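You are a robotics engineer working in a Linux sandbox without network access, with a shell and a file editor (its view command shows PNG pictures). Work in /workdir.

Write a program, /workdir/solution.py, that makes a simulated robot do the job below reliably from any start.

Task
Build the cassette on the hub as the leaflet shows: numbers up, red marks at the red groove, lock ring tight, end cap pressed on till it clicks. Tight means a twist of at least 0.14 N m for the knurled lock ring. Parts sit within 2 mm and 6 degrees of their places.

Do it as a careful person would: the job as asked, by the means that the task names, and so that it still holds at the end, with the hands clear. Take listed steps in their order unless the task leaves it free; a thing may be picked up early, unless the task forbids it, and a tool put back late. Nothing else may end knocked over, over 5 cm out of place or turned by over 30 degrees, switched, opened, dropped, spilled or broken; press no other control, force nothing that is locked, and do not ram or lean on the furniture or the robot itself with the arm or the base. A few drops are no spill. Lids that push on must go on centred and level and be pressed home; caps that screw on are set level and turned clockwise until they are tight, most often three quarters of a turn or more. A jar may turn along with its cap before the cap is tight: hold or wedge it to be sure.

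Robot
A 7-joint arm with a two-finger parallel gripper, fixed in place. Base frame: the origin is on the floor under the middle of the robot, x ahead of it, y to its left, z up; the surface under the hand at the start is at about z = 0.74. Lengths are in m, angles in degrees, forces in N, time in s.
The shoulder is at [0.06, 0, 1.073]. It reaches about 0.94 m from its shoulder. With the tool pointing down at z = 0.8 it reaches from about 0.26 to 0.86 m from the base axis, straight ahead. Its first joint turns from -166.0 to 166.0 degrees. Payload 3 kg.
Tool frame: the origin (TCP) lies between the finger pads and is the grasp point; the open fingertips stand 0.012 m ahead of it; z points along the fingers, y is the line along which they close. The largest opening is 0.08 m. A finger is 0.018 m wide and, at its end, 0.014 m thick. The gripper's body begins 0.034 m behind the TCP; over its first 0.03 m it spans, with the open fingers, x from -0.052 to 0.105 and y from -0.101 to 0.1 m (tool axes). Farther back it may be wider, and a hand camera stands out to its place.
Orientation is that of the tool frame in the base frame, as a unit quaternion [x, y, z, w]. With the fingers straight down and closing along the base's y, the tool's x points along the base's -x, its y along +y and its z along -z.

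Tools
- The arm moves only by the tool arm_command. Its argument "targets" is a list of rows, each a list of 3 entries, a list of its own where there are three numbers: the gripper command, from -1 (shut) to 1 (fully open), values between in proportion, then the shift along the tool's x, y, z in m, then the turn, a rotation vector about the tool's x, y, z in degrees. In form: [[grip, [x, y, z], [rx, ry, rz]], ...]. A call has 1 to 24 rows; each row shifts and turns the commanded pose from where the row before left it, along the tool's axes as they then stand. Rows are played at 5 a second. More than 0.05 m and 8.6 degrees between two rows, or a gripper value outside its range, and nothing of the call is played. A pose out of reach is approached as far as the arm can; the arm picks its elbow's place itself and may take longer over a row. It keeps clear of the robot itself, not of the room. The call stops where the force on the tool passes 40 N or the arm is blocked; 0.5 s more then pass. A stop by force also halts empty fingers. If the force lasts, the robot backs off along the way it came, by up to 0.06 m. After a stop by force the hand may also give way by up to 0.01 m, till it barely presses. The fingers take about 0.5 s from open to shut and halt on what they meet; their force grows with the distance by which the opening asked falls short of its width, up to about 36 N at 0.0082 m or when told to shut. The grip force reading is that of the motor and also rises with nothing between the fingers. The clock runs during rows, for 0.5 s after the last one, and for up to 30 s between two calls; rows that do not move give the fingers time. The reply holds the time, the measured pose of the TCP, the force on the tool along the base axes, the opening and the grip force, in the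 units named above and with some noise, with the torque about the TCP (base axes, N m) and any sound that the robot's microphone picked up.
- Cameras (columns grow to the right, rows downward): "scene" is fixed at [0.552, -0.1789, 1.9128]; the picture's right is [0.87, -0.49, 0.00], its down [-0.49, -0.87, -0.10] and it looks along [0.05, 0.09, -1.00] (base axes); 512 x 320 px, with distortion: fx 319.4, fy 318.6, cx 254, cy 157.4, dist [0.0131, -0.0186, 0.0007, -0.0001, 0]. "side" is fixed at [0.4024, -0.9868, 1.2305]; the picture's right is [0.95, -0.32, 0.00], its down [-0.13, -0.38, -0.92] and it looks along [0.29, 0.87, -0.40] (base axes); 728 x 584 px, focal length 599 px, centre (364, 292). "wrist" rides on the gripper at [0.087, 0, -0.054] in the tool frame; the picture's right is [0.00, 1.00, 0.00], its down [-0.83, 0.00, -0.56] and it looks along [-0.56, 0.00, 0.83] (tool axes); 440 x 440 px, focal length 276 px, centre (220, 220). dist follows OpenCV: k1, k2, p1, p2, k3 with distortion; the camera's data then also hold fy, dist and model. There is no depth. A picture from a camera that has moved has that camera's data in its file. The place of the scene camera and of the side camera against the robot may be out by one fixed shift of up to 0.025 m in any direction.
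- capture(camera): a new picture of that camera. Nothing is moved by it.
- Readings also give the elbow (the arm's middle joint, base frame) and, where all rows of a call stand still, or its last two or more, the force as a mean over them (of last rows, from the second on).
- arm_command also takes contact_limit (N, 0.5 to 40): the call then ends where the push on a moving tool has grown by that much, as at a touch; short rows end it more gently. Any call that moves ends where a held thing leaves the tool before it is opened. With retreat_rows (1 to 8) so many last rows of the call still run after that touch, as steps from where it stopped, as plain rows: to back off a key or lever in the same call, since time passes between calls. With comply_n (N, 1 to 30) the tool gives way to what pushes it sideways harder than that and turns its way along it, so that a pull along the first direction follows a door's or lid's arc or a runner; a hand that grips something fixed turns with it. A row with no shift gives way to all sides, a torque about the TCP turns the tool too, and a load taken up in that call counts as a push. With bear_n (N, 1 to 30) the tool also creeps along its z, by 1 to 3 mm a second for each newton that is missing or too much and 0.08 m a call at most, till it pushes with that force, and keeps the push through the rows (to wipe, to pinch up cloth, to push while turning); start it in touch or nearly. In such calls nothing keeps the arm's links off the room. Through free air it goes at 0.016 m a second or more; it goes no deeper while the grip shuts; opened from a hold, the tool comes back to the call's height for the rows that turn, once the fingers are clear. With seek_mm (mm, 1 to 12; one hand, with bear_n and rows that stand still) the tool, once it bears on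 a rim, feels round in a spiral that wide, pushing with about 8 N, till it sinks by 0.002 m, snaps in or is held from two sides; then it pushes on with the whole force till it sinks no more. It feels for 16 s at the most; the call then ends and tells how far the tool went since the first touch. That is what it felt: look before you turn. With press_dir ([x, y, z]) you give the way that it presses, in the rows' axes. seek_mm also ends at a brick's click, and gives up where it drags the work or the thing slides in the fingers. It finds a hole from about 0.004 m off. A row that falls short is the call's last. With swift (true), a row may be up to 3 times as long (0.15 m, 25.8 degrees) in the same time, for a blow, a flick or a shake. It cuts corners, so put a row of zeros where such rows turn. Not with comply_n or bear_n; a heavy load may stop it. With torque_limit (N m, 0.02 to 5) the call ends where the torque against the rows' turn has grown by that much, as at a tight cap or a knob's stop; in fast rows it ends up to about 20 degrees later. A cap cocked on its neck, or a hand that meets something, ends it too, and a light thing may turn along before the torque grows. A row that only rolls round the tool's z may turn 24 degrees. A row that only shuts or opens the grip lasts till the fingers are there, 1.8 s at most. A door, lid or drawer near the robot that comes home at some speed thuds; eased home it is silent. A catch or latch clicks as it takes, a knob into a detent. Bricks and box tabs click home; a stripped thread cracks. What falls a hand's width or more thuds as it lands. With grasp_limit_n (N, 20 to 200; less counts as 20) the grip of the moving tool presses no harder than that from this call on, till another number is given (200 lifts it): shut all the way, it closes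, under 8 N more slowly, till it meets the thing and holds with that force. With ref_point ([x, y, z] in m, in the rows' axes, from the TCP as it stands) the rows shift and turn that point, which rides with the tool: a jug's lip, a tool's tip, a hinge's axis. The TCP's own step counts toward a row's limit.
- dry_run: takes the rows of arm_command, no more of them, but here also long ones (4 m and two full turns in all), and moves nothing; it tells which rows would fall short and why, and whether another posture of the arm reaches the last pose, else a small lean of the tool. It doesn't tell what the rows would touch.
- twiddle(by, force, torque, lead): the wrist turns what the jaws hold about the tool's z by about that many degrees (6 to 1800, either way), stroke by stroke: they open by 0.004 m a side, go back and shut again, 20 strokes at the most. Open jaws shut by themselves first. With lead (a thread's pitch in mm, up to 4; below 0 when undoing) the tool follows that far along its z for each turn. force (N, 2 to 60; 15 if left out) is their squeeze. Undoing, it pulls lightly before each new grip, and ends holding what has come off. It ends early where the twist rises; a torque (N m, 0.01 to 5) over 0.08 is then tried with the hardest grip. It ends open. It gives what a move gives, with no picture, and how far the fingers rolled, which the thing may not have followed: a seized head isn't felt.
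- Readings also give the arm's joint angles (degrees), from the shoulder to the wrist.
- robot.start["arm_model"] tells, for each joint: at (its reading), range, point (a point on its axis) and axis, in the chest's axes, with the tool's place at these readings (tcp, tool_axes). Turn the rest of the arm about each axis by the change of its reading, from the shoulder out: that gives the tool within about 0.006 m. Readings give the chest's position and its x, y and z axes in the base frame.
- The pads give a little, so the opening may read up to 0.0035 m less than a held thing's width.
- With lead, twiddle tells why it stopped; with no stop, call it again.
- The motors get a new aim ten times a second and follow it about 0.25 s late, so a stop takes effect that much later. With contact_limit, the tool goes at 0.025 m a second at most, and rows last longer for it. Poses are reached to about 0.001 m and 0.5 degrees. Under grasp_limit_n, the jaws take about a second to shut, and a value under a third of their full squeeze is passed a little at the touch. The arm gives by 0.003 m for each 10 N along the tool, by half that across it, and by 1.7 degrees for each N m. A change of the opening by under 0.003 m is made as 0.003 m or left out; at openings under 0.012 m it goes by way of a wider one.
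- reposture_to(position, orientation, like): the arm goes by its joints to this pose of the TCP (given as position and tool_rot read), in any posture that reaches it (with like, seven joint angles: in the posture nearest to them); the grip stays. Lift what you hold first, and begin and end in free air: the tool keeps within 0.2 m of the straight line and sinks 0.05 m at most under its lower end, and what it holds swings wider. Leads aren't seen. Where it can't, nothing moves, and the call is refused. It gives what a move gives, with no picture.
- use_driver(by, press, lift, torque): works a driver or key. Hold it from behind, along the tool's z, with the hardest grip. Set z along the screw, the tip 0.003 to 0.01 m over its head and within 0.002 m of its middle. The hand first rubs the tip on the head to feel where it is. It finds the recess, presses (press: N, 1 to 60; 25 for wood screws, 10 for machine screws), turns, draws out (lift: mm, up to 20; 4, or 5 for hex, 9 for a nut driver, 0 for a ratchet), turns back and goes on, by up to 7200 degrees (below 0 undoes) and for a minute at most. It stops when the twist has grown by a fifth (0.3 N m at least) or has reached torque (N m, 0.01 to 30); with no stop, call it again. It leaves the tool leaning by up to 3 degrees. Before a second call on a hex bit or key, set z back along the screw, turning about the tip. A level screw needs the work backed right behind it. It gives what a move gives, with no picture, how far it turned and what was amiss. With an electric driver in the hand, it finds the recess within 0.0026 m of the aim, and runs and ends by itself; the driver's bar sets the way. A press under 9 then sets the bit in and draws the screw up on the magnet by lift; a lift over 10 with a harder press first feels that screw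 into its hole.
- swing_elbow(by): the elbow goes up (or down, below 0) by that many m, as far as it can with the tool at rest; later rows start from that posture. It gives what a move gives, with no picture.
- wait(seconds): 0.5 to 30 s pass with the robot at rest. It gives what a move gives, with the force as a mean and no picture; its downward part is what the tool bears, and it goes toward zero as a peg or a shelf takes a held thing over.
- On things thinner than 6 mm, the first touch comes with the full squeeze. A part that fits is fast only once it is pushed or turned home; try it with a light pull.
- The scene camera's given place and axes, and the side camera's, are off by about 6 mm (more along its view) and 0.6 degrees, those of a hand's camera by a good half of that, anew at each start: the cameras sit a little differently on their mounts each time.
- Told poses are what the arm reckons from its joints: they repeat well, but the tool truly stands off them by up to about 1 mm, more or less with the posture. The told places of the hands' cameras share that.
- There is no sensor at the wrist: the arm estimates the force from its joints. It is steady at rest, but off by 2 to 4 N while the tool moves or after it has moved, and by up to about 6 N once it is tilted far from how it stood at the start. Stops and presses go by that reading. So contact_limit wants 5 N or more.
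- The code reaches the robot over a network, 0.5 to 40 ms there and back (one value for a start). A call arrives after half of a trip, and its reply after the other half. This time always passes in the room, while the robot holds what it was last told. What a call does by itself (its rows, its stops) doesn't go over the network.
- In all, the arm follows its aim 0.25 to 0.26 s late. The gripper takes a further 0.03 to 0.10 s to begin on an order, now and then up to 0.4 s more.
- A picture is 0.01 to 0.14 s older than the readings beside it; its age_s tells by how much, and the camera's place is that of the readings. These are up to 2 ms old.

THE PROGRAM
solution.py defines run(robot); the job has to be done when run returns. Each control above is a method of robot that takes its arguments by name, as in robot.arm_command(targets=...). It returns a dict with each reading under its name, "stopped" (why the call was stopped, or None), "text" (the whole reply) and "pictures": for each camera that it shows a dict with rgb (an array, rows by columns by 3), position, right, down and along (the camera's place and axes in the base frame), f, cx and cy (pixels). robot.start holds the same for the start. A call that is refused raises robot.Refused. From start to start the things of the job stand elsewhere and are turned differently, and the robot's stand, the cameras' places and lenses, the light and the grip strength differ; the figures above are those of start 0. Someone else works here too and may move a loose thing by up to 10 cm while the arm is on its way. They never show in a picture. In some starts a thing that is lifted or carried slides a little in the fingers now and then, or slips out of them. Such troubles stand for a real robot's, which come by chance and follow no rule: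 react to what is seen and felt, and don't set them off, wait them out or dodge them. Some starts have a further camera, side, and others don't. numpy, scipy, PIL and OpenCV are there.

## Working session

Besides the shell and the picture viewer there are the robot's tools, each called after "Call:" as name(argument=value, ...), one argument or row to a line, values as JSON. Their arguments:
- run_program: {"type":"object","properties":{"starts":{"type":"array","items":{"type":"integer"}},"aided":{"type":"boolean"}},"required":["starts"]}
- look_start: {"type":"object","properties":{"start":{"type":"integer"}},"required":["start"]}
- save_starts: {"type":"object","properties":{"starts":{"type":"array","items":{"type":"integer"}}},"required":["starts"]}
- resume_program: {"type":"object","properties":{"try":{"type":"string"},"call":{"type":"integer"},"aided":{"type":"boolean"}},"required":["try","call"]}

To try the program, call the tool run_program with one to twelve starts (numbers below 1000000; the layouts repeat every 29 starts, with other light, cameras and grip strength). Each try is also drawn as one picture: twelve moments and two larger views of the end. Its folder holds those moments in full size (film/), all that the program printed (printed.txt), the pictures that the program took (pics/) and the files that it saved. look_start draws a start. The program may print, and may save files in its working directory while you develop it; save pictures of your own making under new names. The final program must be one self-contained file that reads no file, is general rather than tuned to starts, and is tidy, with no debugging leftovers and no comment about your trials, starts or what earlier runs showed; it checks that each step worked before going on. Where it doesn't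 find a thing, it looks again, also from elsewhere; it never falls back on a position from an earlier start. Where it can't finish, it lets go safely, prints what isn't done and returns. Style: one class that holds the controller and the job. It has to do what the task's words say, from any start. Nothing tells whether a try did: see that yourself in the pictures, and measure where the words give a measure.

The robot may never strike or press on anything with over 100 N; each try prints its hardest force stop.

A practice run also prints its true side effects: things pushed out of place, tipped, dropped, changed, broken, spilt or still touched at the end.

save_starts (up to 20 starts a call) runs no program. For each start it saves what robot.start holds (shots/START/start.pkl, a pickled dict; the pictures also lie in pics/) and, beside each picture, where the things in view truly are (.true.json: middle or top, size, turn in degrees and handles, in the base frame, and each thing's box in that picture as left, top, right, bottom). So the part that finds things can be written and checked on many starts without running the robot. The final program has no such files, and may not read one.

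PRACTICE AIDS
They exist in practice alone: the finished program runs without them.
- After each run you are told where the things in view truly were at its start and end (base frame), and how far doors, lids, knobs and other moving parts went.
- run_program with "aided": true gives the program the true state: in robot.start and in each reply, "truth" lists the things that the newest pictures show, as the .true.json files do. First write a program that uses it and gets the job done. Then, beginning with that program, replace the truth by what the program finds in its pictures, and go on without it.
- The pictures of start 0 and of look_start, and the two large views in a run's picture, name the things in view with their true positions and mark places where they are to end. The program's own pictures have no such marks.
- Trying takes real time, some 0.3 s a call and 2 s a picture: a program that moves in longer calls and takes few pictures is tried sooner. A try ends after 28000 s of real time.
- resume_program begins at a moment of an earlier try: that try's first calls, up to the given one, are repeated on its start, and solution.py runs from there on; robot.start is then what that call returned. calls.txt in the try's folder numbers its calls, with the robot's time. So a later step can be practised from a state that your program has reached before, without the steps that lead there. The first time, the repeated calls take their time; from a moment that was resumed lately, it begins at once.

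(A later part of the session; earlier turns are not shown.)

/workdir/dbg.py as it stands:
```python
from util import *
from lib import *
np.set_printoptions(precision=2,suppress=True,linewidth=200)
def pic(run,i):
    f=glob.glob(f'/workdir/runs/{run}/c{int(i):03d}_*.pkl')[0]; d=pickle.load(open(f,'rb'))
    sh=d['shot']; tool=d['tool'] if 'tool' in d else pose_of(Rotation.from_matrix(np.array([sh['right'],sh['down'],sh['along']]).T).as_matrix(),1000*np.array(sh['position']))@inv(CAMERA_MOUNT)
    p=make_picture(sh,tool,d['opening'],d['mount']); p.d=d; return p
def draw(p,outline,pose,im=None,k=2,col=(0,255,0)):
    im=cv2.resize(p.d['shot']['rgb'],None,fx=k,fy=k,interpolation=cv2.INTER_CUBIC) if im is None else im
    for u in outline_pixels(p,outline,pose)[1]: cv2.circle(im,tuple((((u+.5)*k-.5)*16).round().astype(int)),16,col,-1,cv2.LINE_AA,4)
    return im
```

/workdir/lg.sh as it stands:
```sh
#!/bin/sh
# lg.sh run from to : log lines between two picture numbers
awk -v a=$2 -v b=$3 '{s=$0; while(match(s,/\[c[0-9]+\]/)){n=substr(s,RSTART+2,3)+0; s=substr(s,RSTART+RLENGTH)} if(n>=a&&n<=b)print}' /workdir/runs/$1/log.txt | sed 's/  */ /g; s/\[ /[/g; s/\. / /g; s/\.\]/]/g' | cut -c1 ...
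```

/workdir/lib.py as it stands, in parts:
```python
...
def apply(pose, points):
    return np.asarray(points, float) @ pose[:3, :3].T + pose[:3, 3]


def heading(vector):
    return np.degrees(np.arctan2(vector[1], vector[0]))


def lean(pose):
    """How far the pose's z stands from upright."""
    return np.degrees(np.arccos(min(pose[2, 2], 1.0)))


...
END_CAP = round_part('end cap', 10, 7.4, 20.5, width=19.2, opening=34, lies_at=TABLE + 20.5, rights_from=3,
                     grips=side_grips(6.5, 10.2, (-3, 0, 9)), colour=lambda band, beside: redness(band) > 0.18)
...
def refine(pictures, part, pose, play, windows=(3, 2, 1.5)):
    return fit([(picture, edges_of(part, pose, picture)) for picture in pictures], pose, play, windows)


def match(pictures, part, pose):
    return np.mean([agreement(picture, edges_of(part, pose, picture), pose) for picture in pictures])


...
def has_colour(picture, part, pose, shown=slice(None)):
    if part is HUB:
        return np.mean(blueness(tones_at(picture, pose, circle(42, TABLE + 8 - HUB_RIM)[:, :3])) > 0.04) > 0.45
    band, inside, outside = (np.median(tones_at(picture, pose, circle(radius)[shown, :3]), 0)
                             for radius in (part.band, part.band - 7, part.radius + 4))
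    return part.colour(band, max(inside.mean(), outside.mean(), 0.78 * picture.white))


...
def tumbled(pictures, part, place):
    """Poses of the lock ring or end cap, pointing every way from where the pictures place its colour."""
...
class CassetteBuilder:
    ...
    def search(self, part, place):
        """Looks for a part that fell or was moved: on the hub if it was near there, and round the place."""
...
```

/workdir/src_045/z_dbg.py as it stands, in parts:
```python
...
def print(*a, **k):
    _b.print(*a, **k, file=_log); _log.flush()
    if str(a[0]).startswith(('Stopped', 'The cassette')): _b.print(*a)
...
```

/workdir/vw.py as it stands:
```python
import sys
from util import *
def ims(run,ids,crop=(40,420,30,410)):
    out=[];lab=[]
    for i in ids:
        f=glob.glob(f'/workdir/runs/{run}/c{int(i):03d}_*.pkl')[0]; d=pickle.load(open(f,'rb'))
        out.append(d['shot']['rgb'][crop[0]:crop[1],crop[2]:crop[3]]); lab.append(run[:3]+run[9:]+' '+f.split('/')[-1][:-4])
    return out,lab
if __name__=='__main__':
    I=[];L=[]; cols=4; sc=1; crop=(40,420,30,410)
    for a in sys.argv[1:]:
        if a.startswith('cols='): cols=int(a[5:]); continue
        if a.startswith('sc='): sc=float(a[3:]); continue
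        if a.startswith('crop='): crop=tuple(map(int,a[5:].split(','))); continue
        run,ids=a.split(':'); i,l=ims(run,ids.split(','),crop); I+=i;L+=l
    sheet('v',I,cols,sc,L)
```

```bash
cd /workdir; python3 ev.py 046 | grep -i " end" | cut -c1-900
```

```text
046_start100 end: INJ[367 -288 824] | c56 I [350.8 -233.7 749.5] l89 0.69 | d16.2p90 | FLIP [418 -309 809] ya | c65 I [419.3 -301.1 760.3] l1 0.88 | g
046_start101 end: INJ[408 -89 826] | c72 I [329.4 19.1 760.2] l1 0.91 | d12.5p30 | c79 I [407.6 -49 760.2] l1 0.91 | g
046_start102 end: INJ[362 -34 761] | c23 I [361.5 -34.7 760.2] l1 0.90 | d12.5p30 | c30 I [409.9 -32.1 759.7] l1 0.89 | g | c31 not at hover | c34 I [352.9 30 759.8] l1 0.90 | d12.5p30 | c41 I [409.8 27.8 760.3] l1 0.90 | g
046_start102 end: INJ[458 -151 815] | c76 I [430.7 -123.6 749.2] l87 0.75 | d16.9p70 | FLIP [419 -21 756] yaw | LOST[411 126 813] | c83 I [520.8 159.8 748.6] l89 0.73 | g | c92 I [431.6 101.8 748.6] l92 0.74 | g | FLIP [419 -11 770] yaw | FLIP [419 59 769] yaw  | FLIP [489 119 769] yaw | c119 I [486.5 107.1 749 ] l91 0.78 | g
046_start103 end: INJ[317 -236 813] | c63 I [322.7 -224.5 750.2] l91 0.79 | d16.2p90 | FLIP [408 -37 801] yaw | c72 I [408.9 -65.7 761 ] l1 0.90 | g
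046_start104 end: c32 not at hover | INJ[458 34 760] | c35 I [489.7 -43.5 760 ] l2 0.86 | g
046_start104 end: INJ[399 123 847] | c70 I [344.8 115.3 749 ] l91 0.77 | g | FLIP [408 173 769] yaw | c79 I [384.3 159.3 748.9] l91 0.73 | d16.2p90 | FLIP [408 43 805] yaw  | g
046_start105 end: c25 not at hover | INJ[369 -68 760] | c28 I [276.3 -68.4 760 ] l0 0.89 | d13.6p42 | c35 I [378.5 -148.1 760.6] l1 0.89 | g
046_start105 end: INJ[347 -207 820] | c77 I [347.4 -100.8 749.3] l90 0.81 | NOGRIP end cap 6 | DRAG [331 -113 749] [3 | c82 I [358.5 -111.5 750 ] l90 0.82 | NOGRIP end cap 6 | DRAG [342 -124 750] [2 | no posture | c87 I [711 -31 756] l0 -0.00! | c89 I [371.3 -112.9 749.2] l90 0.81 | d16.2p90 | FLIP [358 -218 804] ya | d16.9p70 | FLIP [408 -58 775] yaw
046_start106 end: INJ[414 -42 842] | c72 I [326.3 -46.4 749.1] l89 0.76 | g | FLIP [423 -22 912] yaw | STOP stopped in row 5: the arm was blocked (hand on somethin | REFUSED it found no wa | REFUSED it found no wa | REFUSED it found no wa | c79 I [605.3 -151 756.7] l89 0.72 | NOGRIP end cap 0 | DRAG [605 -151 757] [4 | NOGRIP end cap 0 | DRAG [615 -152 768] [2 | c89 I [633.5 -173.2 759.6] l85 0.66
046_start107 end: INJ[340 -3 761] | c30 I [340.2 -2.6 760.9] l1 0.90 | g | c37 I [413.4 -21.8 760.3] l0 0.91 | g
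046_start107 end: INJ[421 -221 822] | c71 no posture | c72 I [680.6 -58 756 ] l0 -0.00! | c74 I [373.4 -221.6 749.2] l90 0.73 | d16.9p70 | take failed op 18.3 | PUTBACK | STOP stopped in row 3: the force on the tool passed its limi | c81 I [406 -231 761] l1 0.89 | g
046_start108 end: INJ[341 -64 761] | c30 I [340.3 -63.6 761.4] l1 0.89 | d12.5p30 | c37 I [398.3 -93.6 760.8] l1 0.88 | g
046_start108 end: INJ[398 -164 828] | c72 I [299.8 -179 749 ] l91 0.69 | g | FLIP [399 -234 766] ya | c81 I [394.6 -238.5 748.9] l89 0.66 | d16.9p70 | take failed op 18.5 | PUTBACK | g | c100 I [395.6 -247.9 758.9] l71 0.66 | g | DRAG [382 -234 752] [- | d16.2p90 | c123 I [395.7 -247.8 759 ] l71 0.66
046_start109 end: INJ[343 -107 761] | c30 I [342.1 -106.1 760.3] l1 0.84 | d12.5p30 | c37 I [405.3 -57.7 760.4] l2 0.86 | g
046_start109 end: INJ[354 -247 827] | c72 I [302.8 -180.3 749.4] l94 0.67 | g | FLIP [395 -257 874] ya | c81 I [689.4 -123.9 756 ] l0 -0.01! | c84 I [704.9 -170.8 756 ] l0 -0.00! | c89 I [646.7 -115.4 756 ] l0 -0.07!
046_start110 end: INJ[357 -37 761] | c37 I [357.3 -37.4 760.4] l1 0.91 | d12.5p30 | c44 I [410.5 -40.2 760.6] l1 0.91 | g
046_start110 end: INJ[459 -30 833] | c70 I [402.6 -24.9 760.3] l1 0.91 | g
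046_start111 end: INJ[427 73 820] | c90 I [684 -51.5 756 ] l0 0.00! | c94 I [633.6 -108.2 756 ] l0 -0.04! | c103 I [625.5 -101.2 756 ] l0 0.05! | c105 I [637.8 0.2 756 ] l0 0.18! | c110 I [591.5 -57.8 875.3] l61 0.15
```

```bash
cd /workdir && grep -h -B3 "STOP" runs/046_*/log.txt | grep -v "changed by as much" | grep -B3 "STOP.*\(40\|pass\)" | sed 's/  */ /g' | cut -c1-170 | head -90
```

```text
 mark [0.65, 0.58] 
 grip 14T sprocket cost 3.92 depth 2.5 room 32 75.0 yaw -79 pitch 2
 [c145] [c146] hover [ 346. -287.8 740.8] d [-0. -0.8 -0.1] [0.2 0. 0.3] lean 0.0 sc 0.93 0.92
 STOP stopped in row 4: the force on the tool passed its limit at 40 N (the readi [ 346.2 -288.1 752.7] [-0.2, 0.2, 0.5]
--
 mark [0.03, 0.04] UPTURNED
 grip 16T sprocket cost 3.62 depth 2.5 room 34 63.5 yaw -42 pitch 2
 [c157] [c158] hover [ 352.8 -255.2 741. ] d [ 0.7 -0.3 0.3] [ 0.3 -0. 0.2] lean 0.0 sc 0.93 0.93
 STOP stopped in row 4: the force on the tool passed its limit at 40 N (the readi [ 352.9 -255.3 753.2] [0.3, -0.2, 0.4]
--
 mark [0.0, -0.01] UPTURNED
 grip 14T sprocket cost 3.34 depth 2.5 room 32 63.3 yaw -34 pitch 2
 [c251] [c252] hover [ 494.1 -181.9 740.7] d [ 0.7 -0.4 -0.4] [-0.2 0.1 -0.8] lean 0.0 sc 0.92 0.92
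 STOP stopped in row 5: the force on the tool passed its limit at 40 N (the readi [ 494.8 -182. 752.7] [2.1, 1.0, 0.2]
--
 mark [0.6, 0.52] 
 grip 14T sprocket cost 3.36 depth 2.5 room 37 86.5 yaw -59 pitch 2
 [c290] [c291] hover [ 475.7 -204.8 741.4] d [ 0.3 -0.2 0.5] [-0.2 -0.1 -0. ] lean 0.0 sc 0.93 0.92
 STOP stopped in row 4: the force on the tool passed its limit at 40 N (the readi [ 476.1 -204.9 753.1] [3.3, 0.9, -2.6]
--
 [c114] held [-3.7 -2.6 10.8] [ 24.8 -20.8 0.4] sc [0.1 0.33] op 50.3
 take failed op 50.3
 PUTBACK
 STOP stopped in row 5: the force on the tool passed its limit at 40 N (the readi [ 309.7 -251. 755.2] [2.0, -0.5, 0.3]
--
 grip 16T sprocket cost 3.84 depth 2.5 room 33 60.3 yaw -44 pitch 2
 [c158] [c159] hover [ 311.6 -255.5 741.3] d [ 0.4 -0.2 -0.3] [ 0.1 -0.1 -0.2] lean 0.0 sc 0.93 0.93
 down [-0.5 0.2 2. ] F [-2.1, 0.7, 2.8]
 STOP stopped in row 3: the force on the tool passed its limit at 40 N (the readi [ 312.2 -256.4 753.2] [-0.8, 0.3, 1.7]
--
 grip 29T sprocket cost 1.63 depth 2.5 room 22 34.1 yaw -0 pitch 9
 [c185] [c186] hover [ 327.8 -216. 741.8] d [ 0.5 0. -0. ] [-0.1 0.1 0.2] lean 0.0 sc 0.96 0.96
 down [ 0.5 -0.4 1.2] F [-0.3, 0.0, 5.5]
 STOP stopped in row 1: the force on the tool passed its limit at 40 N (the readi [ 356.9 -216.2 754.1] [-0.2, -0.3, 1.9]
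--
 [c140] held [-4.4 -2.4 10.2] [ 4.2 -31.2 -1.1] sc [0.05 0.4 ] op 50.4
 take failed op 50.4
 PUTBACK
 STOP stopped in row 12: the force on the tool passed its limit at 40 N (the read [394.4 -96.3 758.7] [-2.3, -0.1, 0.6]
--
 grip 12T sprocket cost 3.90 depth 3.7 room 31 43.0 yaw 104 pitch 2
 [c144] [c145] hover [ 378.9 -105.7 740.7] d [-0.1 0.9 -0.2] [-0.5 -0.1 0.2] lean 0.0 sc 0.79 0.74
 down [-0.1 -1.1 2.7] F [0.1, 0.1, 6.8]
 STOP stopped in row 4: the force on the tool passed its limit at 40 N (the readi [ 378.1 -105.3 752.9] [1.2, -0.8, 0.6]
--
 grip 18T sprocket cost 3.97 depth 2.5 room 24 34.7 yaw 1 pitch 2
 [c186] [c187] hover [365.7 159.2 740.7] d [ 0.5 0.3 -0.3] [-0.1 0.2 0.2] lean 0.0 sc 0.94 0.92
 down [0.3 0.2 1.8] F [0.8, 0.0, 1.4]
 STOP stopped in row 3: the force on the tool passed its limit at 40 N (the readi [365.6 158.8 752.6] [0.3, -1.1, 1.2]
--
 [c078] held [ 0.2 0.3 -2.3] [-0. 23.1 0.1] sc [0.82 0.89] op 18.3
 take failed op 18.3
 PUTBACK
 STOP stopped in row 3: the force on the tool passed its limit at 40 N (the readi [ 372.6 -221.3 768.2] [-0.6, 1.3, -0.9]
--
 grip 16T sprocket cost 3.62 depth 2.5 room 30 58.9 yaw -46 pitch 2
 [c094] [c095] hover [ 343.5 -263.8 741.2] d [ 0.5 -1.2 -0.1] [ 0.4 -0.3 0.4] lean 0.0 sc 0.92 0.92
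 down [ 0. -0.4 2. ] F [-3.6, 0.2, 7.1]
 STOP stopped in row 3: the force on the tool passed its limit at 40 N (the readi [ 343.6 -264.1 753.5] [-2.4, -0.5, 1.1]
--
 mark [0.57, 0.59] 
 grip 16T sprocket cost 3.61 depth 2.5 room 45 96.7 yaw -78 pitch 2
 [c139] [c140] hover [ 322.8 -288.7 741. ] d [-0.1 -1. -0.7] [ 0.1 -0.1 0.1] lean 0.0 sc 0.92 0.91
 STOP stopped in row 4: the force on the tool passed its limit at 40 N (the readi [ 322.8 -289.4 753.4] [0.1, 0.7, 0.7]
--
 grip 18T sprocket cost 3.84 depth 2.5 room 45 77.9 yaw -43 pitch 2
 [c151] [c152] hover [ 317.3 -250.8 741.4] d [ 0.4 -0.6 -0.3] [0.2 0.1 0.2] lean 0.0 sc 0.94 0.93
 down [-0. 0.1 2. ] F [-1.7, 3.4, 10.0]
 STOP stopped in row 3: the force on the tool passed its limit at 40 N (the readi [ 317.4 -250.9 753.2] [-1.4, 1.8, 1.7]
--
 mark [0.01, 0.02] UPTURNED
 grip 14T sprocket cost 3.98 depth 2.5 room 44 77.1 yaw -81 pitch 2
 [c178] [c179] hover [ 312.2 -231.8 741. ] d [-0.1 -1.4 -0. ] [-0.1 -0.4 0.2] lean 0.0 sc 0.93 0.93
 STOP stopped in row 4: the force on the tool passed its limit at 40 N (the readi [ 312.1 -232.6 752.9] [-2.5, 2.9, 5.2]
--
 mark [0.04, 0.05] UPTURNED
 grip 14T sprocket cost 3.86 depth 2.5 room 33 64.5 yaw -29 pitch 2
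 [c195] [c196] hover [ 394.3 -124.2 742.1] d [ 0.4 -0. 0.1] [0.1 0.2 0.3] lean 0.0 sc 0.91 0.91
 STOP stopped in row 4: the force on the tool passed its limit at 40 N (the readi [ 394.1 -124.8 753.2] [1.1, -0.1, 1.8]
--
 mark [0.53, 0.47] 
 grip 29T sprocket cost 1.74 depth 2.5 room 29 37.8 yaw 20 pitch 9
 [c222] [c223] hover [409.1 -88.3 742. ] d [ 0.5 -0.1 -0.1] [-0. 0.2 0.2] lean 0.0 sc 0.94 0.94
 STOP stopped in row 4: the force on the tool passed its limit at 40 N (the readi [436.1 -78. 754.3] [1.8, -0.1, 2.5]
--
 grip 18T sprocket cost 3.48 depth 2.5 room 43 71.6 yaw -31 pitch 2
 [c132] [c133] hover [ 352.9 -290.8 741.2] d [ 0.4 0.1 -0.4] [-0.3 0.3 0.2] lean 0.0 sc 0.92 0.89
 down [0.6 0.5 1.5] F [-0.6, -0.1, 3.1]
 STOP stopped in row 1: the force on the tool passed its limit at 40 N (the readi [ 353.8 -291.6 754.2] [-1.5, -1.4, 2.3]
--
```

```bash
cd /workdir && ./lg.sh 046_start109 68 82 190 | grep -v "^ *down"; echo ------; ./lg.sh 046_start106 70 100 190| grep -v "^ *down"; echo -----; ./lg.sh 046_start102 74 125 190| grep -v "^ *down"
```

```text
 [c067] [c068] hover [457.3 -229.2 759.1] d [2 -1.2 -1.9] [0 -0.6 0.5] lean 0.3 sc 0.86 0.83
 op 19.2 34.3
 [c069] held [-0.2 -0 -0.1] [0.1 -0.5 0 ] sc [0.88 0.88] op 19.2
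 INJECT dropped [354 -247 827]
 [c070] hunches [(308, -190, 756, 0.55)]
 [c071] [c072] INSPECT [308 -190 756] -> [302.8 -180.3 749.4] lean 94 sc 0.67 True
 grip end cap cost 11.60 depth 20.5 room 32 44.2 yaw 120 pitch -110
 [c073] spot [395 -257 740] room 100.0
 [c074] [c075] hover [302.7 -179.6 749.3] d [-0.1 0.8 -0.2] [-0.6 0.2 0 ] lean 88.9 sc 0.67 0.83
 op 18.2 27.4
 [c076] held [-0.8 0.5 -1.1] [0.2 0.5 -0 ] sc [0.92 0.94] op 18.2
 FLIP [395 -257 874] yaw 90 pitch -21 -107 -110 cost 0.4
 [c077] HEARD thud, thud, thud
 [c078] [c079] hunches [(689, -124, 756, 0.55)]
 [c080] [c081] INSPECT [689 -124 756] -> [689.4 -123.9 756 ] lean 0 sc -0.01 False
 [c082] hunches [(705, -171, 756, 0.55)]
------
 [c070] hunches [(340, -50, 787, 0.57), (692, -132, 756, 0.55), (338, -41, 802, 0.37)]
 [c071] [c072] INSPECT [340 -50 787] -> [326.3 -46.4 749.1] lean 89 sc 0.76 True
 grip end cap cost 11.84 depth 20.5 room 22 73.1 yaw -167 pitch -110
 [c073] spot [423 -22 740] room 80.0
 [c074] [c075] hover [326.4 -46 749.1] d [0.1 0.4 0 ] [0.3 0.2 0.2] lean 89.8 sc 0.76 0.86
 op 18.3 30.6
 [c076] held [5.9 -0.2 0.3] [-0 17.6 0 ] sc [0.89 0.94] op 18.3
 FLIP [423 -22 912] yaw -45 pitch -20 -125 -128 cost 2.9
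 STOP stopped in row 5: the arm was blocked (hand on something outside); the comm [423.5 -21.7 923.6] [0.3, -1.9, -3.4]
 CARRY stopped [89 55 -41 153 -76 88 -169]
 REFUSED it found no way there; nothing moved [95 44 -51 160 -83 91 -173] [33 25 0 160 -98 126 -174]
 REFUSED it found no way there; nothing moved [95 44 -51 160 -83 91 -173] [64 35 -26 160 -90 108 -173]
 REFUSED it found no way there; nothing moved [95 44 -51 160 -83 91 -173] [33 25 0 160 -98 126 -174]
 REFUSED it found no way there; nothing moved [95 44 -51 160 -83 91 -173] [74 38 -34 160 -88 103 -173]
 STOP stopped in row 3: the arm was blocked (hand on something outside); the comm [423.5 -22.4 924.2] [-0.3, -1.7, -3.2]
 STOP stopped in row 3: the arm was blocked (hand on something outside); the comm [423.6 -22.2 923.7] [-1.0, -0.9, -3.8]
 HEARD thud
 [c077] hunches [(585, -140, 784, 0.56), (599, -147, 756, 0.55), (692, -139, 756, 0.55)]
 [c078] [c079] INSPECT [585 -140 784] -> [605.3 -151 756.7] lean 89 sc 0.72 True
 NOGRIP end cap 0
 DRAG [605 -151 757] [42 -15 0] 9 cost 1.8
 tool [635 -167 776] yaw -105 pitch 30 60 2.5
 STOP stopped in row 8: the force on the tool changed by as much as was asked; th [635.2 -168.4 782.8] [0.9, -1.3, 1.9]
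 [c080] dragged [41.9 -14.4 -1 ] 4.3 [0.5, -0.6, 0.8]
 [c081] [c082] hunches [(615, -152, 766, 0.87)]
 [c083] [c084] INSPECT [615 -152 766] -> [615.1 -151.6 767.6] lean 2 sc 0.87 True
 NOGRIP end cap 0
 DRAG [615 -152 768] [23 -39 0] 40 cost 1.5
 tool [593 -185 787] yaw -45 pitch 30 60 2.5
 STOP stopped in row 12: the force on the tool changed by as much as was asked; t [593.3 -185.7 787.4] [-0.5, -1.5, 4.3]
 [c085] dragged [22.1 -38.4 -0.7] -2.1 [-0.5, 0.0, 1.6]
 [c086] [c087] hunches [(628, -167, 756, 0.55)]
 [c088] [c089] INSPECT [628 -167 756] -> [633.5 -173.2 759.6] lean 85 sc 0.66 True
 grip end cap cost 7.51 depth 16.9 room 9 5.6 yaw 124 pitch 70
 [c090] spot [413 -42 740] room 100.0
 [c091] [c092] hover [634.7 -174.2 760 ] d [1.2 -1 0.3] [-0.2 0.1 -0.4] lean 85.4 sc 0.66 0.80
 op 19.4 29.6
 [c093] held [-0.6 0 -0.5] [-0.1 -0.3 -0 ] sc [0.8 0.8] op 19.4
 FLIP [413 -42 776] yaw 45 pitch -15 67 70 cost 5.7
 [c094] [c095] [c096] hunches [(410, -46, 764, 0.91), (693, -128, 756, 0.55)]
 [c097] [c098] INSPECT [410 -46 764] -> [410.2 -45.5 759.8] lean 0 sc 0.90 True
 grip end cap cost 0.70 depth 10.0 room 44 96.0 yaw -88 pitch -0
 [c099] [c100] hover [410.1 -45.2 759.8] d [-0 0.3 -0 ] [0.3 -0.1 -0.4] lean 0.0 sc 0.92 0.90
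 op 19.6 29.9
-----
 [c074] hunches [(425, -114, 756, 0.55)]
 [c075] [c076] INSPECT [425 -114 756] -> [430.7 -123.6 749.2] lean 87 sc 0.75 True
 grip end cap cost 7.45 depth 16.9 room 22 57.3 yaw -66 pitch 70
 [c077] spot [419 -21 740] room 100.0
 [c078] [c079] hover [423.3 -106.6 746.9] d [0.9 -1.8 -1.3] [0.5 -1 -0.9] lean 96.8 sc 0.75 0.70
 op 18.3 32.8
 [c080] held [3.3 -0.2 3.3] [0 17.2 0.1] sc [0.69 0.91] op 18.3
 FLIP [419 -21 756] yaw 30 pitch -27 50 53 cost 1.1
 STOP stopped in row 17: the held thing left the tool; the commanded pose is now [418 130.1 812.3] [1.3, 1.8, -0.3]
 LOST end cap [411 126 813]
 [c081] hunches [(516, 168, 756, 0.55), (499, 162, 785, 0.34)]
 [c082] [c083] INSPECT [516 168 756] -> [520.8 159.8 748.6] lean 89 sc 0.73 True
 grip end cap cost 7.70 depth 20.8 room 11 44.3 yaw 99 pitch -45
 [c084] spot [429 109 740] room 102.0
 [c085] [c086] hover [517.9 179.6 749.3] d [0.4 -0.4 1 ] [0.5 -1.1 -0.1] lean 87.8 sc 0.73 0.78
 op 18.3 32.9
 [c087] held [-7.4 0.1 -0.5] [0.1 -2.7 0 ] sc [0.89 0.9 ] op 18.3
 FLIP [429 109 770] yaw -255 pitch 43 -39 -42 cost 1.4
 [c088] [c089] [c090] hunches [(433, 90, 756, 0.55)]
 [c091] [c092] INSPECT [433 90 756] -> [431.6 101.8 748.6] lean 92 sc 0.74 True
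 grip end cap cost 7.82 depth 20.8 room 10 121.4 yaw 104 pitch -45
 [c093] spot [419 -11 740] room 102.0
 [c094] [c095] hover [431.4 103 749.3] d [-0.3 1.2 0.8] [-0.4 0.8 -0.4] lean 88.4 sc 0.74 0.75
 op 18.3 33.3
 [c096] held [-6.2 0.3 -1.6] [0.4 -2.7 0.1] sc [0.82 0.82] op 18.3
 FLIP [419 -11 770] yaw 90 pitch 43 -39 -42 cost 1.7
 [c097] [c098] [c099] hunches [(418, -34, 756, 0.55), (415, -26, 785, 0.37)]
 [c100] [c101] INSPECT [418 -34 756] -> [419.5 -22.5 748.2] lean 91 sc 0.70 True
 grip end cap cost 7.89 depth 20.8 room 10 46.4 yaw 91 pitch -45
 [c102] spot [419 59 740] room 100.0
 [c103] [c104] hover [419.2 -22.6 749.5] d [-0.3 -0 1.3] [-0.5 -0.7 -0.5] lean 87.6 sc 0.70 0.76
 op 18.3 33.4
 [c105] held [-7.8 0.1 -0.7] [0.2 -3.3 0.1] sc [0.92 0.92] op 18.3
 FLIP [419 59 769] yaw 90 pitch 43 -39 -42 cost 1.8
 [c106] [c107] [c108] hunches [(418, 39, 756, 0.55)]
 [c109] [c110] INSPECT [418 39 756] -> [419.3 50.7 748.2] lean 92 sc 0.72 True
 grip end cap cost 7.88 depth 20.8 room 9 85.4 yaw 89 pitch -45
 [c111] spot [489 119 740] room 100.0
 [c112] [c113] hover [419.2 50.8 750.9] d [-0.1 0.1 2.7] [0.2 0.2 0.9] lean 89.4 sc 0.72 0.77
 op 18.3 32.4
 [c114] held [-4.6 -0.1 -0.7] [0.1 -3 0 ] sc [0.92 0.93] op 18.3
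 FLIP [489 119 769] yaw 75 pitch 44 -39 -42 cost 1.4
 [c115] [c116] [c117] hunches [(483, 97, 756, 0.55)]
 [c118] [c119] INSPECT [483 97 756] -> [486.5 107.1 749 ] lean 91 sc 0.78 True
 grip end cap cost 7.59 depth 20.8 room 12 71.9 yaw 74 pitch -45
 [c120] spot [419 9 740] room 100.0
 [c121] [c122] hover [486.2 106.8 749.4] d [-0.3 -0.3 0.4] [-0.3 -0.5 -0.7] lean 88.3 sc 0.78 0.79
 op 18.3 33.3
 [c123] held [-7 0 -0.4] [0.3 -3.2 0.1] sc [0.91 0.91] op 18.3
 FLIP [419 9 769] yaw 90 pitch 43 -39 -42 cost 1.7
```

```bash
cd /workdir && cat > fl.py <<'E'
import re,glob,sys,collections
res=collections.defaultdict(list)
for f in sorted(glob.glob('runs/04[0-9]*/log.txt')):
    L=[re.sub(r'\s+',' ',re.sub(r'\[c\d+\]','',l)).strip() for l in open(f)]
    g=None
    for i,l in enumerate(L):
        m=re.match(r'grip (.*?) cost .*depth (\S+) .*pitch (\S+)',l)
        if m: g=m.groups(); continue
        if l.startswith('take failed') and g and g[0] in('end cap','lock ring'): res[g[0],g[2]].append('tf')
        if l.startswith('FLIP') and g:
            z=re.search(r'\[(.*?)\]',l)[1].split()[2]; p=re.search(r'pitch (\S+) (\S+) (\S+)',l).groups()
            out='?'
            for k in L[i+1:i+25]:
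                if k.startswith('LOST'): out='lost'; break
                m=re.search(r'INSPECT.*lean (\d+) sc (\S+) True',k)
                if m and float(m[2])>0.4: out='l'+m[1]; break
            if g[0] in('end cap','lock ring'): res[g[0],g[2]].append(f'{f[5:8]}:{z}{p[1]}:{out}')
for k in sorted(res): print(k,' '.join(res[k]))
E
python3 fl.py; grep -l "FLIP" runs/04[0-5]*/log.txt | while read f; do awk -v f=$f '/^\* end cap/{c=1} c&&/FLIP/{n++} c&&/ cap \[/{if(n)print f,n,$0}' $f; done | cut -c1-170 | head
```

```text
Traceback (most recent call last):
  File "/workdir/fl.py", line 11, in <module>
    z=re.search(r'\[(.*?)\]',l)[1].split()[2]; p=re.search(r'pitch (\S+) (\S+) (\S+)',l).groups()
                                                 ^^^^^^^^^^^^^^^^^^^^^^^^^^^^^^^^^^^^^^^^^^^^^^
AttributeError: 'NoneType' object has no attribute 'groups'
```

```bash
cd /workdir && ./lg.sh 046_start108 70 112 190 | grep -v "^ *down" | head -60; echo -----; ./lg.sh 046_start111 80 92 190| grep -v "^ *down"; ls runs/046_start111/*.pkl | sed -n 84,92p
```

```text
 [c070] hunches [(308, -173, 756, 0.55)]
 [c071] [c072] INSPECT [308 -173 756] -> [299.8 -179 749 ] lean 91 sc 0.69 True
 grip end cap cost 8.22 depth 20.8 room 11 215.3 yaw -140 pitch -45
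 [c073] spot [399 -234 740] room 100.0
 [c074] [c075] hover [300.4 -179.3 751.4] d [0.6 -0.3 2.4] [-0.2 0.2 0.1] lean 88.9 sc 0.69 0.64
 op 18.4 21.8
 [c076] held [-4.6 -0 -1.1] [-0.1 -4.3 -0 ] sc [0.83 0.83] op 18.4
 FLIP [399 -234 766] yaw 45 pitch 44 -37 -40 cost 1.8
 [c077] [c078] [c079] hunches [(383, -240, 787, 0.58), (391, -250, 758, 0.54)]
 [c080] [c081] INSPECT [383 -240 787] -> [394.6 -238.5 748.9] lean 89 sc 0.66 True
 grip end cap cost 6.78 depth 16.9 room 25 145.9 yaw 45 pitch 70
 [c082] spot [389 -144 740] room 102.0
 [c083] [c084] hover [381.1 -252.5 749.1] d [0.9 0.6 0.7] [-0.1 -0.3 0.4] lean 90.9 sc 0.66 0.85
 op 18.5 21.9
 [c085] held [1.5 0.2 0.9] [0 18.8 0.1] sc [0.86 0.93] op 18.5
 take failed op 18.5
 PUTBACK
 STOP stopped in row 5: the force on the tool changed by as much as was asked; th [383.5 -250.5 763.9] [3.9, 1.8, 1.7]
 [c086] hunches [(385, -240, 788, 0.56)]
 [c087] [c088] INSPECT [385 -240 788] -> [396 -248 757.5] lean 72 sc 0.66 True
 grip end cap cost 8.92 depth 16.2 room 38 151.6 yaw -43 pitch 90
 [c089] spot [389 -134 740] room 102.0
 [c090] [c091] hover [379.9 -232.2 754.6] d [-1.9 2.4 3.4] [-0.2 0.4 1 ] lean 109.4 sc 0.66 0.24
 [c092] hunches [(384, -238, 787, 0.59)]
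 [c093] [c094] INSPECT [384 -238 787] -> [395.9 -248.2 756.8] lean 71 sc 0.66 True
 grip end cap cost 10.41 depth 22.2 room 22 137.8 yaw 136 pitch -90
 [c095] spot [389 -144 740] room 102.0
 [c096] [c097] hover [383.5 -235.1 753.9] d [1.6 -0.3 3.7] [0.2 -0 0.6] lean 107.0 sc 0.66 0.23
 [c098] hunches [(384, -238, 786, 0.58)]
 [c099] [c100] INSPECT [384 -238 786] -> [395.6 -247.9 758.9] lean 71 sc 0.66 True
 grip end cap cost 10.88 depth 22.2 room 24 153.5 yaw 136 pitch -90
 DRAG [382 -234 752] [-15 42 0] 40 cost 1.5
 tool [372 -236 766] yaw 135 pitch -15 0 2.5
 [c101] STOP stopped in row 4: the force on the tool changed by as much as was asked; th [371.5 -233.4 754.6] [1.9, -0.1, 4.7]
 dragged [-0.5 2.9 2.9] -14.5 [1.9, -0.1, 4.7]
 [c102] [c103] hunches [(384, -238, 785, 0.59)]
 [c104] [c105] INSPECT [384 -238 785] -> [396.6 -248.6 755.5] lean 71 sc 0.66 True
 grip end cap cost 8.92 depth 16.2 room 34 151.3 yaw -43 pitch 90
 [c106] spot [389 -144 740] room 102.0
 [c107] [c108] hover [381 -233.6 750.1] d [-1.5 1.7 1.2] [-0.5 0.4 0.4] lean 109.6 sc 0.66 0.26
 [c109] hunches [(385, -238, 786, 0.56)]
 [c110] [c111] INSPECT [385 -238 786] -> [395.8 -248 758.7] lean 71 sc 0.67 True
 grip end cap cost 10.38 depth 22.2 room 24 137.8 yaw 136 pitch -90
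 [c112] spot [389 -144 740] room 102.0
-----
 [c080] [c081] INSPECT [466 42 761] -> [467.4 43.1 760.7] lean 1 sc 0.89 True
 [c082] spot [428 73 740] room 100.0
 grip end cap cost 0.25 depth 10.0 room 28 45.4 yaw 30 pitch -0
 [c083] [c084] hover [469.2 43.6 758.9] d [1.8 0.6 -1.8] [-0.1 -0.1 0.5] lean 0.0 sc 0.90 0.90
 op 19.5 21.5
 [c085] held [0.6 0.1 0.3] [-0 0.3 0 ] sc [0.9 0.9] op 19.5
 INJECT dropped [427 73 820]
 HEARD thud
 [c086] hunches []
 [c087] hunches []
 [c088] hunches [(684, -52, 756, 0.55), (665, -63, 785, 0.37)]
 [c089] [c090] INSPECT [684 -52 756] -> [684 -51.5 756 ] lean 0 sc 0.00 False
 [c091] hunches []
 [c092] hunches [(634, -108, 756, 0.55)]
runs/046_start111/c083_00_home_in.pkl
runs/046_start111/c084_00_home_in.pkl
runs/046_start111/c085_00_take.pkl
runs/046_start111/c086_00_search.pkl
runs/046_start111/c087_00_search.pkl
runs/046_start111/c088_00_search.pkl
runs/046_start111/c089_00_inspect.pkl
runs/046_start111/c090_00_inspect.pkl
runs/046_start111/c091_00_search.pkl
```

```bash
cd /workdir && sed -i "s/p=re.search(r'pitch (\\\\S+) (\\\\S+) (\\\\S+)',l).groups()/p=(re.search(r'pitch (\\\\S+) (\\\\S+) (\\\\S+)',l) or re.search('(.)(.)','??')).groups()/" fl.py && python3 fl.py; python3 vw.py 046_start108:87,88,90,91 046_start111:86,87,88,91 cols=4 sc=0.9
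```

```text
('end cap', '-0') tf tf tf tf tf tf tf tf tf tf tf tf tf tf tf tf
('end cap', '-110') 046:912.-125:l89 046:874.-107:?
('end cap', '-45') 046:770.-39:l92 046:770.-39:l91 046:769.-39:l92 046:769.-39:l91 046:769.-39:l93 046:769.-39:l88 046:769.-39:l92 046:769.-39:l1 046:769.-39:l91 046:766.-37:l89
('end cap', '15') 043:785.?:l1 043:785.?:l1 043:785.?:l0
('end cap', '70') 046:756.50:lost 046:775.67:l1 046:776.67:l0 tf tf
('end cap', '90') 044:772.64:l85 046:809.87:l1 046:801.84:l1 046:805.85:l1 046:804.85:l90
('lock ring', '-0') tf tf tf tf
('lock ring', '-133') 046:804.-58:l2 046:803.-57:l2 046:800.-56:l3 046:801.-57:l2 046:799.-56:l2 046:800.-56:l1 046:802.-57:l0 046:800.-56:l1 046:803.-57:l89
('lock ring', '-135') 044:846.-81:l178 044:843.-79:l178 044:843.-79:lost
('lock ring', '-150') 044:864.-95:l178
('lock ring', '-20') tf tf
('lock ring', '-45') 046:760.-20:l0
('lock ring', '57') 043:799.?:l1
```

View /workdir/tmp/v.png

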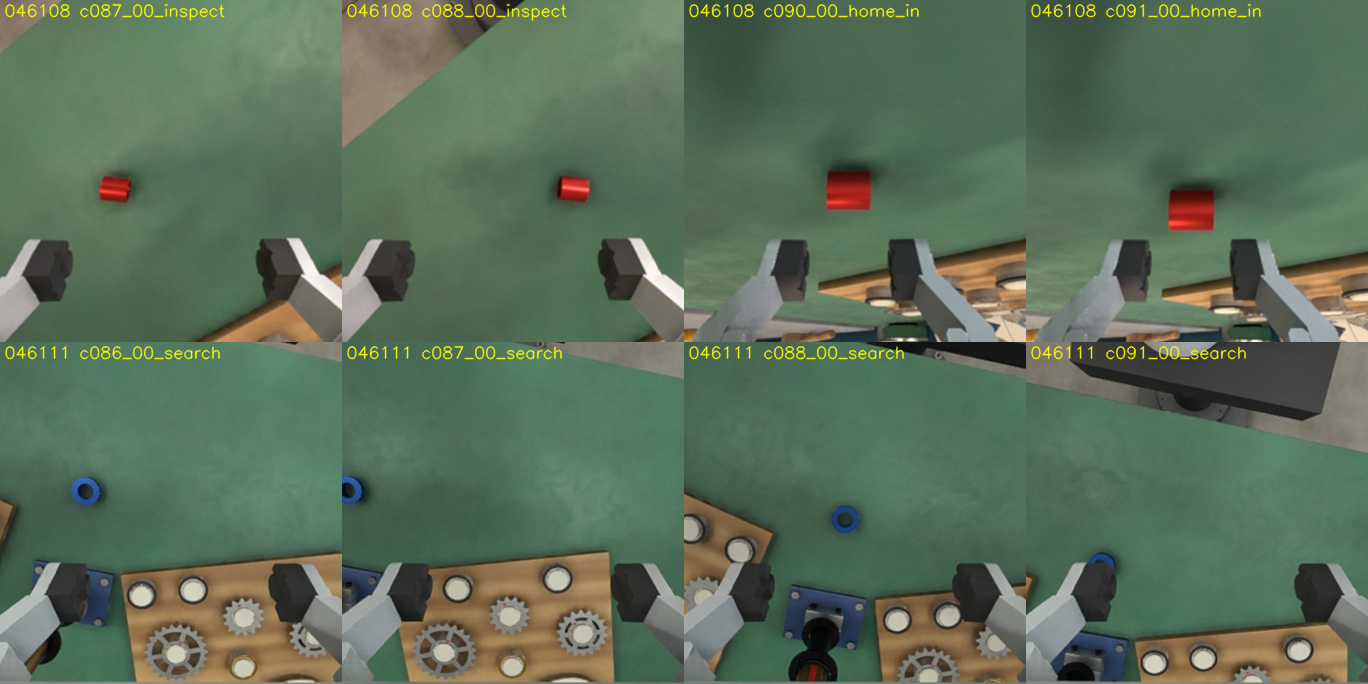

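View /workdir/runs/046_start111/film.png

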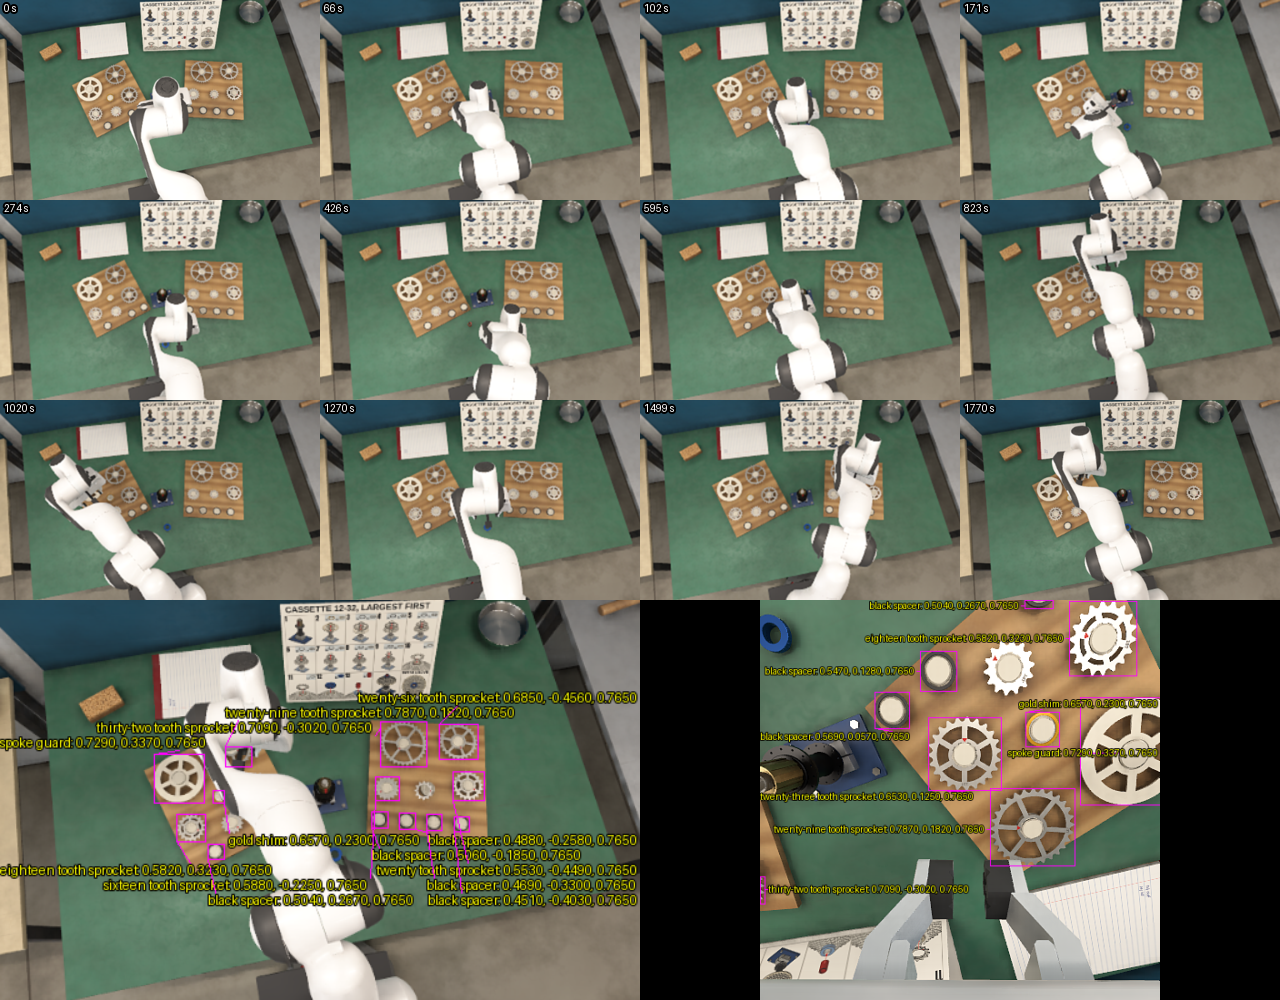

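```bash
cd /workdir && ls runs/046_start111/film/; python3 - <<'E'
import cv2,glob,numpy as np
for f in sorted(glob.glob('runs/046_start111/film/*'))[4:]:
    im=cv2.imread(f).astype(float); b,g,r=im.transpose(2,0,1)
    m=((r-np.maximum(g,b))>0.35*r)&(r>60)&(g<1.25*b+12)
    n,l,s,c=cv2.connectedComponentsWithStats(m.astype(np.uint8))
    print(f[-20:],im.shape,[(int(x),int(y),int(a)) for (x,y),a in zip(c[1:],s[1:,4]) if a>=5][:14])
E
cat > t8.py <<'E'
from dbg import *
import lib
for run,ids,place in (('046_start108',(87,88),(385,-240,788)),('046_start108',(80,81),(383,-240,787)),('046_start108',(71,72),(308,-173,756)),('046_start102',(75,76),(425,-114,756))):
    ps=[pic(run,i) for i in ids]; place=np.array(place,float); part=END_CAP
    play, windows = (3, 3, 4, 8, 8, 3), (5, 4, 3, 2, 1.5)
    poses=[refine(ps, part, refine(ps, part, pose, play, (7, 6, 5)), play, windows) for pose in tumbled(ps,part,place)]
    r=sorted([(round(float(match(ps,part,p)),2),has_colour(ps[0],part,p) or has_colour(ps[1],part,p),round(lean(p)),round(heading(p[:3,2])),apply(p,(0,0,-10.25)).round().tolist()) for p in poses],reverse=True)
    print(run,ids); [print('  ',x) for x in r[:14:2]]
E
python3 t8.py; grep -h "LOST" runs/03[3-9]*/log.txt runs/045*/log.txt | awk '{for(i=1;i<=NF;i++)if($i=="LOST")print $(i+1)}' | sort | uniq -c
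```

```text
00_0s.png
01_66s.png
02_102s.png
03_171s.png
04_274s.png
05_426s.png
06_595s.png
07_823s.png
08_1020s.png
09_1270s.png
10_1499s.png
11_1770s.png
111/film/04_274s.png (400, 640, 3) [(156, 86, 425), (368, 74, 12), (357, 85, 18), (325, 190, 14)]
111/film/05_426s.png (400, 640, 3) [(156, 86, 425), (368, 74, 12), (357, 85, 19), (325, 190, 14), (300, 245, 12), (300, 250, 6)]
111/film/06_595s.png (400, 640, 3) [(156, 86, 426), (368, 74, 12), (357, 85, 18)]
111/film/07_823s.png (400, 640, 3) [(156, 86, 423), (359, 55, 5), (368, 74, 12), (357, 85, 18), (304, 365, 14)]
11/film/08_1020s.png (400, 640, 3) [(156, 86, 423), (368, 74, 12), (357, 85, 18), (325, 190, 18)]
11/film/09_1270s.png (400, 640, 3) [(156, 86, 425), (368, 74, 12), (357, 85, 18), (304, 365, 11)]
11/film/10_1499s.png (400, 640, 3) [(156, 86, 426), (368, 74, 12), (357, 85, 18), (325, 190, 18), (304, 365, 12)]
11/film/11_1770s.png (400, 640, 3) [(156, 86, 452), (330, 57, 5), (369, 74, 12), (357, 85, 18), (325, 190, 19)]
046_start108 (87, 88)
   (0.66, np.True_, 72, -43, [389.0, -241.0, 754.0])
   (0.65, np.True_, 91, -134, [391.0, -243.0, 748.0])
   (0.65, np.True_, 91, -134, [391.0, -243.0, 748.0])
   (0.65, np.True_, 91, -134, [391.0, -243.0, 748.0])
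   (0.65, np.True_, 89, 46, [391.0, -243.0, 748.0])
   (0.65, np.True_, 72, -43, [389.0, -241.0, 754.0])
   (0.64, np.True_, 102, 137, [390.0, -243.0, 755.0])
046_start108 (80, 81)
   (0.66, np.True_, 92, -134, [387.0, -246.0, 749.0])
   (0.66, np.True_, 91, -134, [387.0, -246.0, 749.0])
   (0.66, np.True_, 91, -135, [387.0, -246.0, 749.0])
   (0.66, np.True_, 89, 45, [387.0, -246.0, 749.0])
   (0.66, np.True_, 89, 45, [387.0, -246.0, 749.0])
   (0.66, np.True_, 88, 45, [387.0, -246.0, 749.0])
   (0.66, np.True_, 72, -44, [386.0, -244.0, 754.0])
046_start108 (71, 72)
   (0.69, np.True_, 91, -139, [308.0, -172.0, 749.0])
   (0.69, np.True_, 91, -140, [308.0, -172.0, 749.0])
   (0.69, np.True_, 89, 40, [308.0, -172.0, 749.0])
   (0.69, np.True_, 89, 40, [308.0, -172.0, 749.0])
   (0.63, np.True_, 75, -50, [308.0, -171.0, 751.0])
   (0.62, np.True_, 75, -49, [307.0, -171.0, 753.0])
   (0.61, np.True_, 75, -49, [307.0, -171.0, 753.0])
046_start102 (75, 76)
   (0.75, np.True_, 93, 114, [427.0, -114.0, 749.0])
   (0.75, np.True_, 87, -66, [427.0, -114.0, 749.0])
   (0.75, np.True_, 87, -66, [426.0, -114.0, 749.0])
   (0.74, np.True_, 93, -65, [426.0, -113.0, 750.0])
   (0.74, np.True_, 87, 115, [426.0, -113.0, 750.0])
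   (0.73, np.True_, 87, 115, [426.0, -113.0, 750.0])
   (0.72, np.True_, 93, 112, [427.0, -114.0, 748.0])
      3 12T
      7 14T
      2 16T
      3 18T
      3 20T
      4 23T
      4 26T
      4 29T
      4 32T
      1 end
      3 gold
      3 lock
     26 spacer
      1 spoke
```

```bash
cd /workdir && python3 ev.py 046 | grep -E " 1[2468]T" | sed 's/046_start//; s/ ya[w ]*//g' | cut -c1-520 | awk 'length>260'
```

```text
101 14T: FLIP [368 -239 775]| INJ[374 -232 770] | c118 I [347.2 -248.6 741.5] l1 0.93 | d2.5p2 | LOST[347 -249 745] | take failed op 42.9 | c123 I [334.5 -259.7 741.2] l1 0.93 | c129 I [559.4 167.2 765.4] l1 0.92 | d2.5p57 | LOST[560 167 770] | take failed op 42.8 | FLIP [368 -239 800]| c144 I [346.1 -287 740.9] l0 0.93 | d2.5p2
102 14T: FLIP [509 -171 776]| INJ[514 -160 771] | c250 I [493.4 -181.5 741.1] l0 0.93 | d2.5p2 | STOP stopped in row 5: the force on the tool passed its limi | c256 I [688.3 104.4 765.3] l1 0.92 | d2.5p57 | LOST[688 105 770] | take failed op 43.1 | LOST[689 105 769] | take failed op 43.7 | c274 I [687.5 113.4 764.9] l25 0.93 | d13.0p30 | c280 I [690 105.9 765.3] l0 0.92
103 12T: FLIP [318 -237 775]| INJ[325 -231 770] | c111 I [311.5 -253.8 741.5] l0 0.91 | d3.7p2 | take failed op 50.3 | PUTBACK | STOP stopped in row 5: the force on the tool passed its limi | c117 I [314.8 -253.6 742.1] l0 0.91 | d3.7p2 | c123 I [561.9 -349.1 766.1] l1 0.85 | d3.7p57 | FLIP [318 -237 780]| LOST[305 -245 792] | FLIP [318 -237 775]
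104 16T: FLIP [358 -207 780]| INJ[364 -199 774] | c136 I [357.5 -224.1 741.1] l1 0.89 | d2.5p2 | c142 I [609.5 -209.7 764.7] l0 0.80 | d6.2p57 | FLIP [358 -207 780]| LOST[560 -245 836] | take failed op 53.2 | c154 I [565.1 -238.4 753.3] l1 0.68 | d2.5p2 | c159 I [566.7 -234.4 754.7] l2 0.76 | d2.5p2 | LOST[568 -234 760]
105 12T: FLIP [338 -228 776]| INJ[345 -222 772] | c144 I [330.9 -244.8 742.1] l1 0.90 | d3.7p2 | c150 I [590 -361.9 767 ] l1 0.83 | d6.2p57 | FLIP [338 -228 773]| LOST[497 -259 796] | c157 I [526.7 -298.1 763.2] l20 0.64 | c163 I [590.4 -362.2 766.1] l0 0.84 | d3.7p57 | FLIP [338 -228 773]| d3.7p2
106 12T: FLIP [403 -82 775]| INJ[408 -75 770] | c137 I [399.6 -100.3 741.2] l1 0.91 | d3.7p2 | take failed op 50.4 | PUTBACK | STOP stopped in row 12: the force on the tool passed its lim | LOST[399 -100 760] | c143 I [378.9 -106.5 740.9] l1 0.91 | d3.7p2 | STOP stopped in row 4: the force on the tool passed its limi | d6.2p57 | FLIP [403 -82 773]| c158 I [395.5 -97.5 743.4] l1 0.94
107 16T: FLIP [343 -252 779]| INJ[352 -245 774] | c93 I [343.1 -262.6 741.3] l0 0.92 | d2.5p2 | STOP stopped in row 3: the force on the tool passed its limi | c99 I [652.2 -239.1 765.5] l1 0.91 | d6.2p57 | LOST[652 -240 770] | take failed op 51.0 | take failed op 52.6 | c129 I [656.8 -240.1 765.5] l1 0.90 | d13.0p43 | FLIP [343 -252 800]| d2.5p2
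107 14T: FLIP [333 -222 775]| INJ[338 -216 771] | c177 I [312.3 -230.4 741 ] l1 0.93 | d2.5p2 | STOP stopped in row 4: the force on the tool passed its limi | c183 I [447.6 211.6 765.6] l1 0.91 | d2.5p57 | LOST[448 211 770] | take failed op 42.9 | FLIP [333 -222 775]| c204 I [322.1 -232.9 741.5] l1 0.93 | d2.5p2 | c209 I [338.9 -236.9 741.9] l1 0.92 | d2.5p2
108 18T: FLIP [399 -114 783]| INJ[401 -106 778] | c161 I [392.1 -141.2 741.6] l0 0.94 | d2.5p2 | LOST[511 -29 788] | c167 I [465.2 -88.4 742.2] l0 0.94 | d2.5p2 | c173 I [556.1 350 766.4] l0 0.91 | d6.2p57 | FLIP [399 -114 783]| c182 I [393 -135.9 742 ] l0 0.93
109 18T: FLIP [335 -267 783]| INJ[342 -261 778] | c116 I [318.5 -286.1 741.5] l0 0.93 | d2.5p2 | c122 I [607.6 272.1 765.2] l0 0.91 | d6.2p57 | FLIP [375 -277 783]| STOP stopped in row 1: the force on the tool passed its limi | LOST[353 -291 750] | take failed op 58.8 | c136 I [354.3 -290.4 741.9] l1 0.92 | d2.5p2
110 14T: FLIP [430 190 775]| LOST[386 249 810] | INJ[386 249 810] | c134 I [367.9 280.5 741.5] l1 0.91 | d2.5p2 | c140 I [624.8 290.4 765.2] l1 0.91 | d2.5p57 | FLIP [430 190 775]| LOST[619 279 790] | LOST[626 291 781] | c153 I [627.4 290.7 765 ] l0 0.91 | d2.5p57 | FLIP [430 190 776]| c162 I [436.8 173.6 741.4] l1 0.91
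111 12T: FLIP [328 -227 775]| INJ[335 -221 771] | c173 I [321.4 -242.6 741.7] l1 0.89 | d3.7p2 | c179 I [563.7 -338 765 ] l1 0.82 | d3.7p57 | FLIP [328 -227 775]| LOST[277 -171 815] | c186 I [287.6 -209.5 744.6] l1 0.92 | LOST[288 -210 776] | take failed op 35.1 | d3.7p30
```

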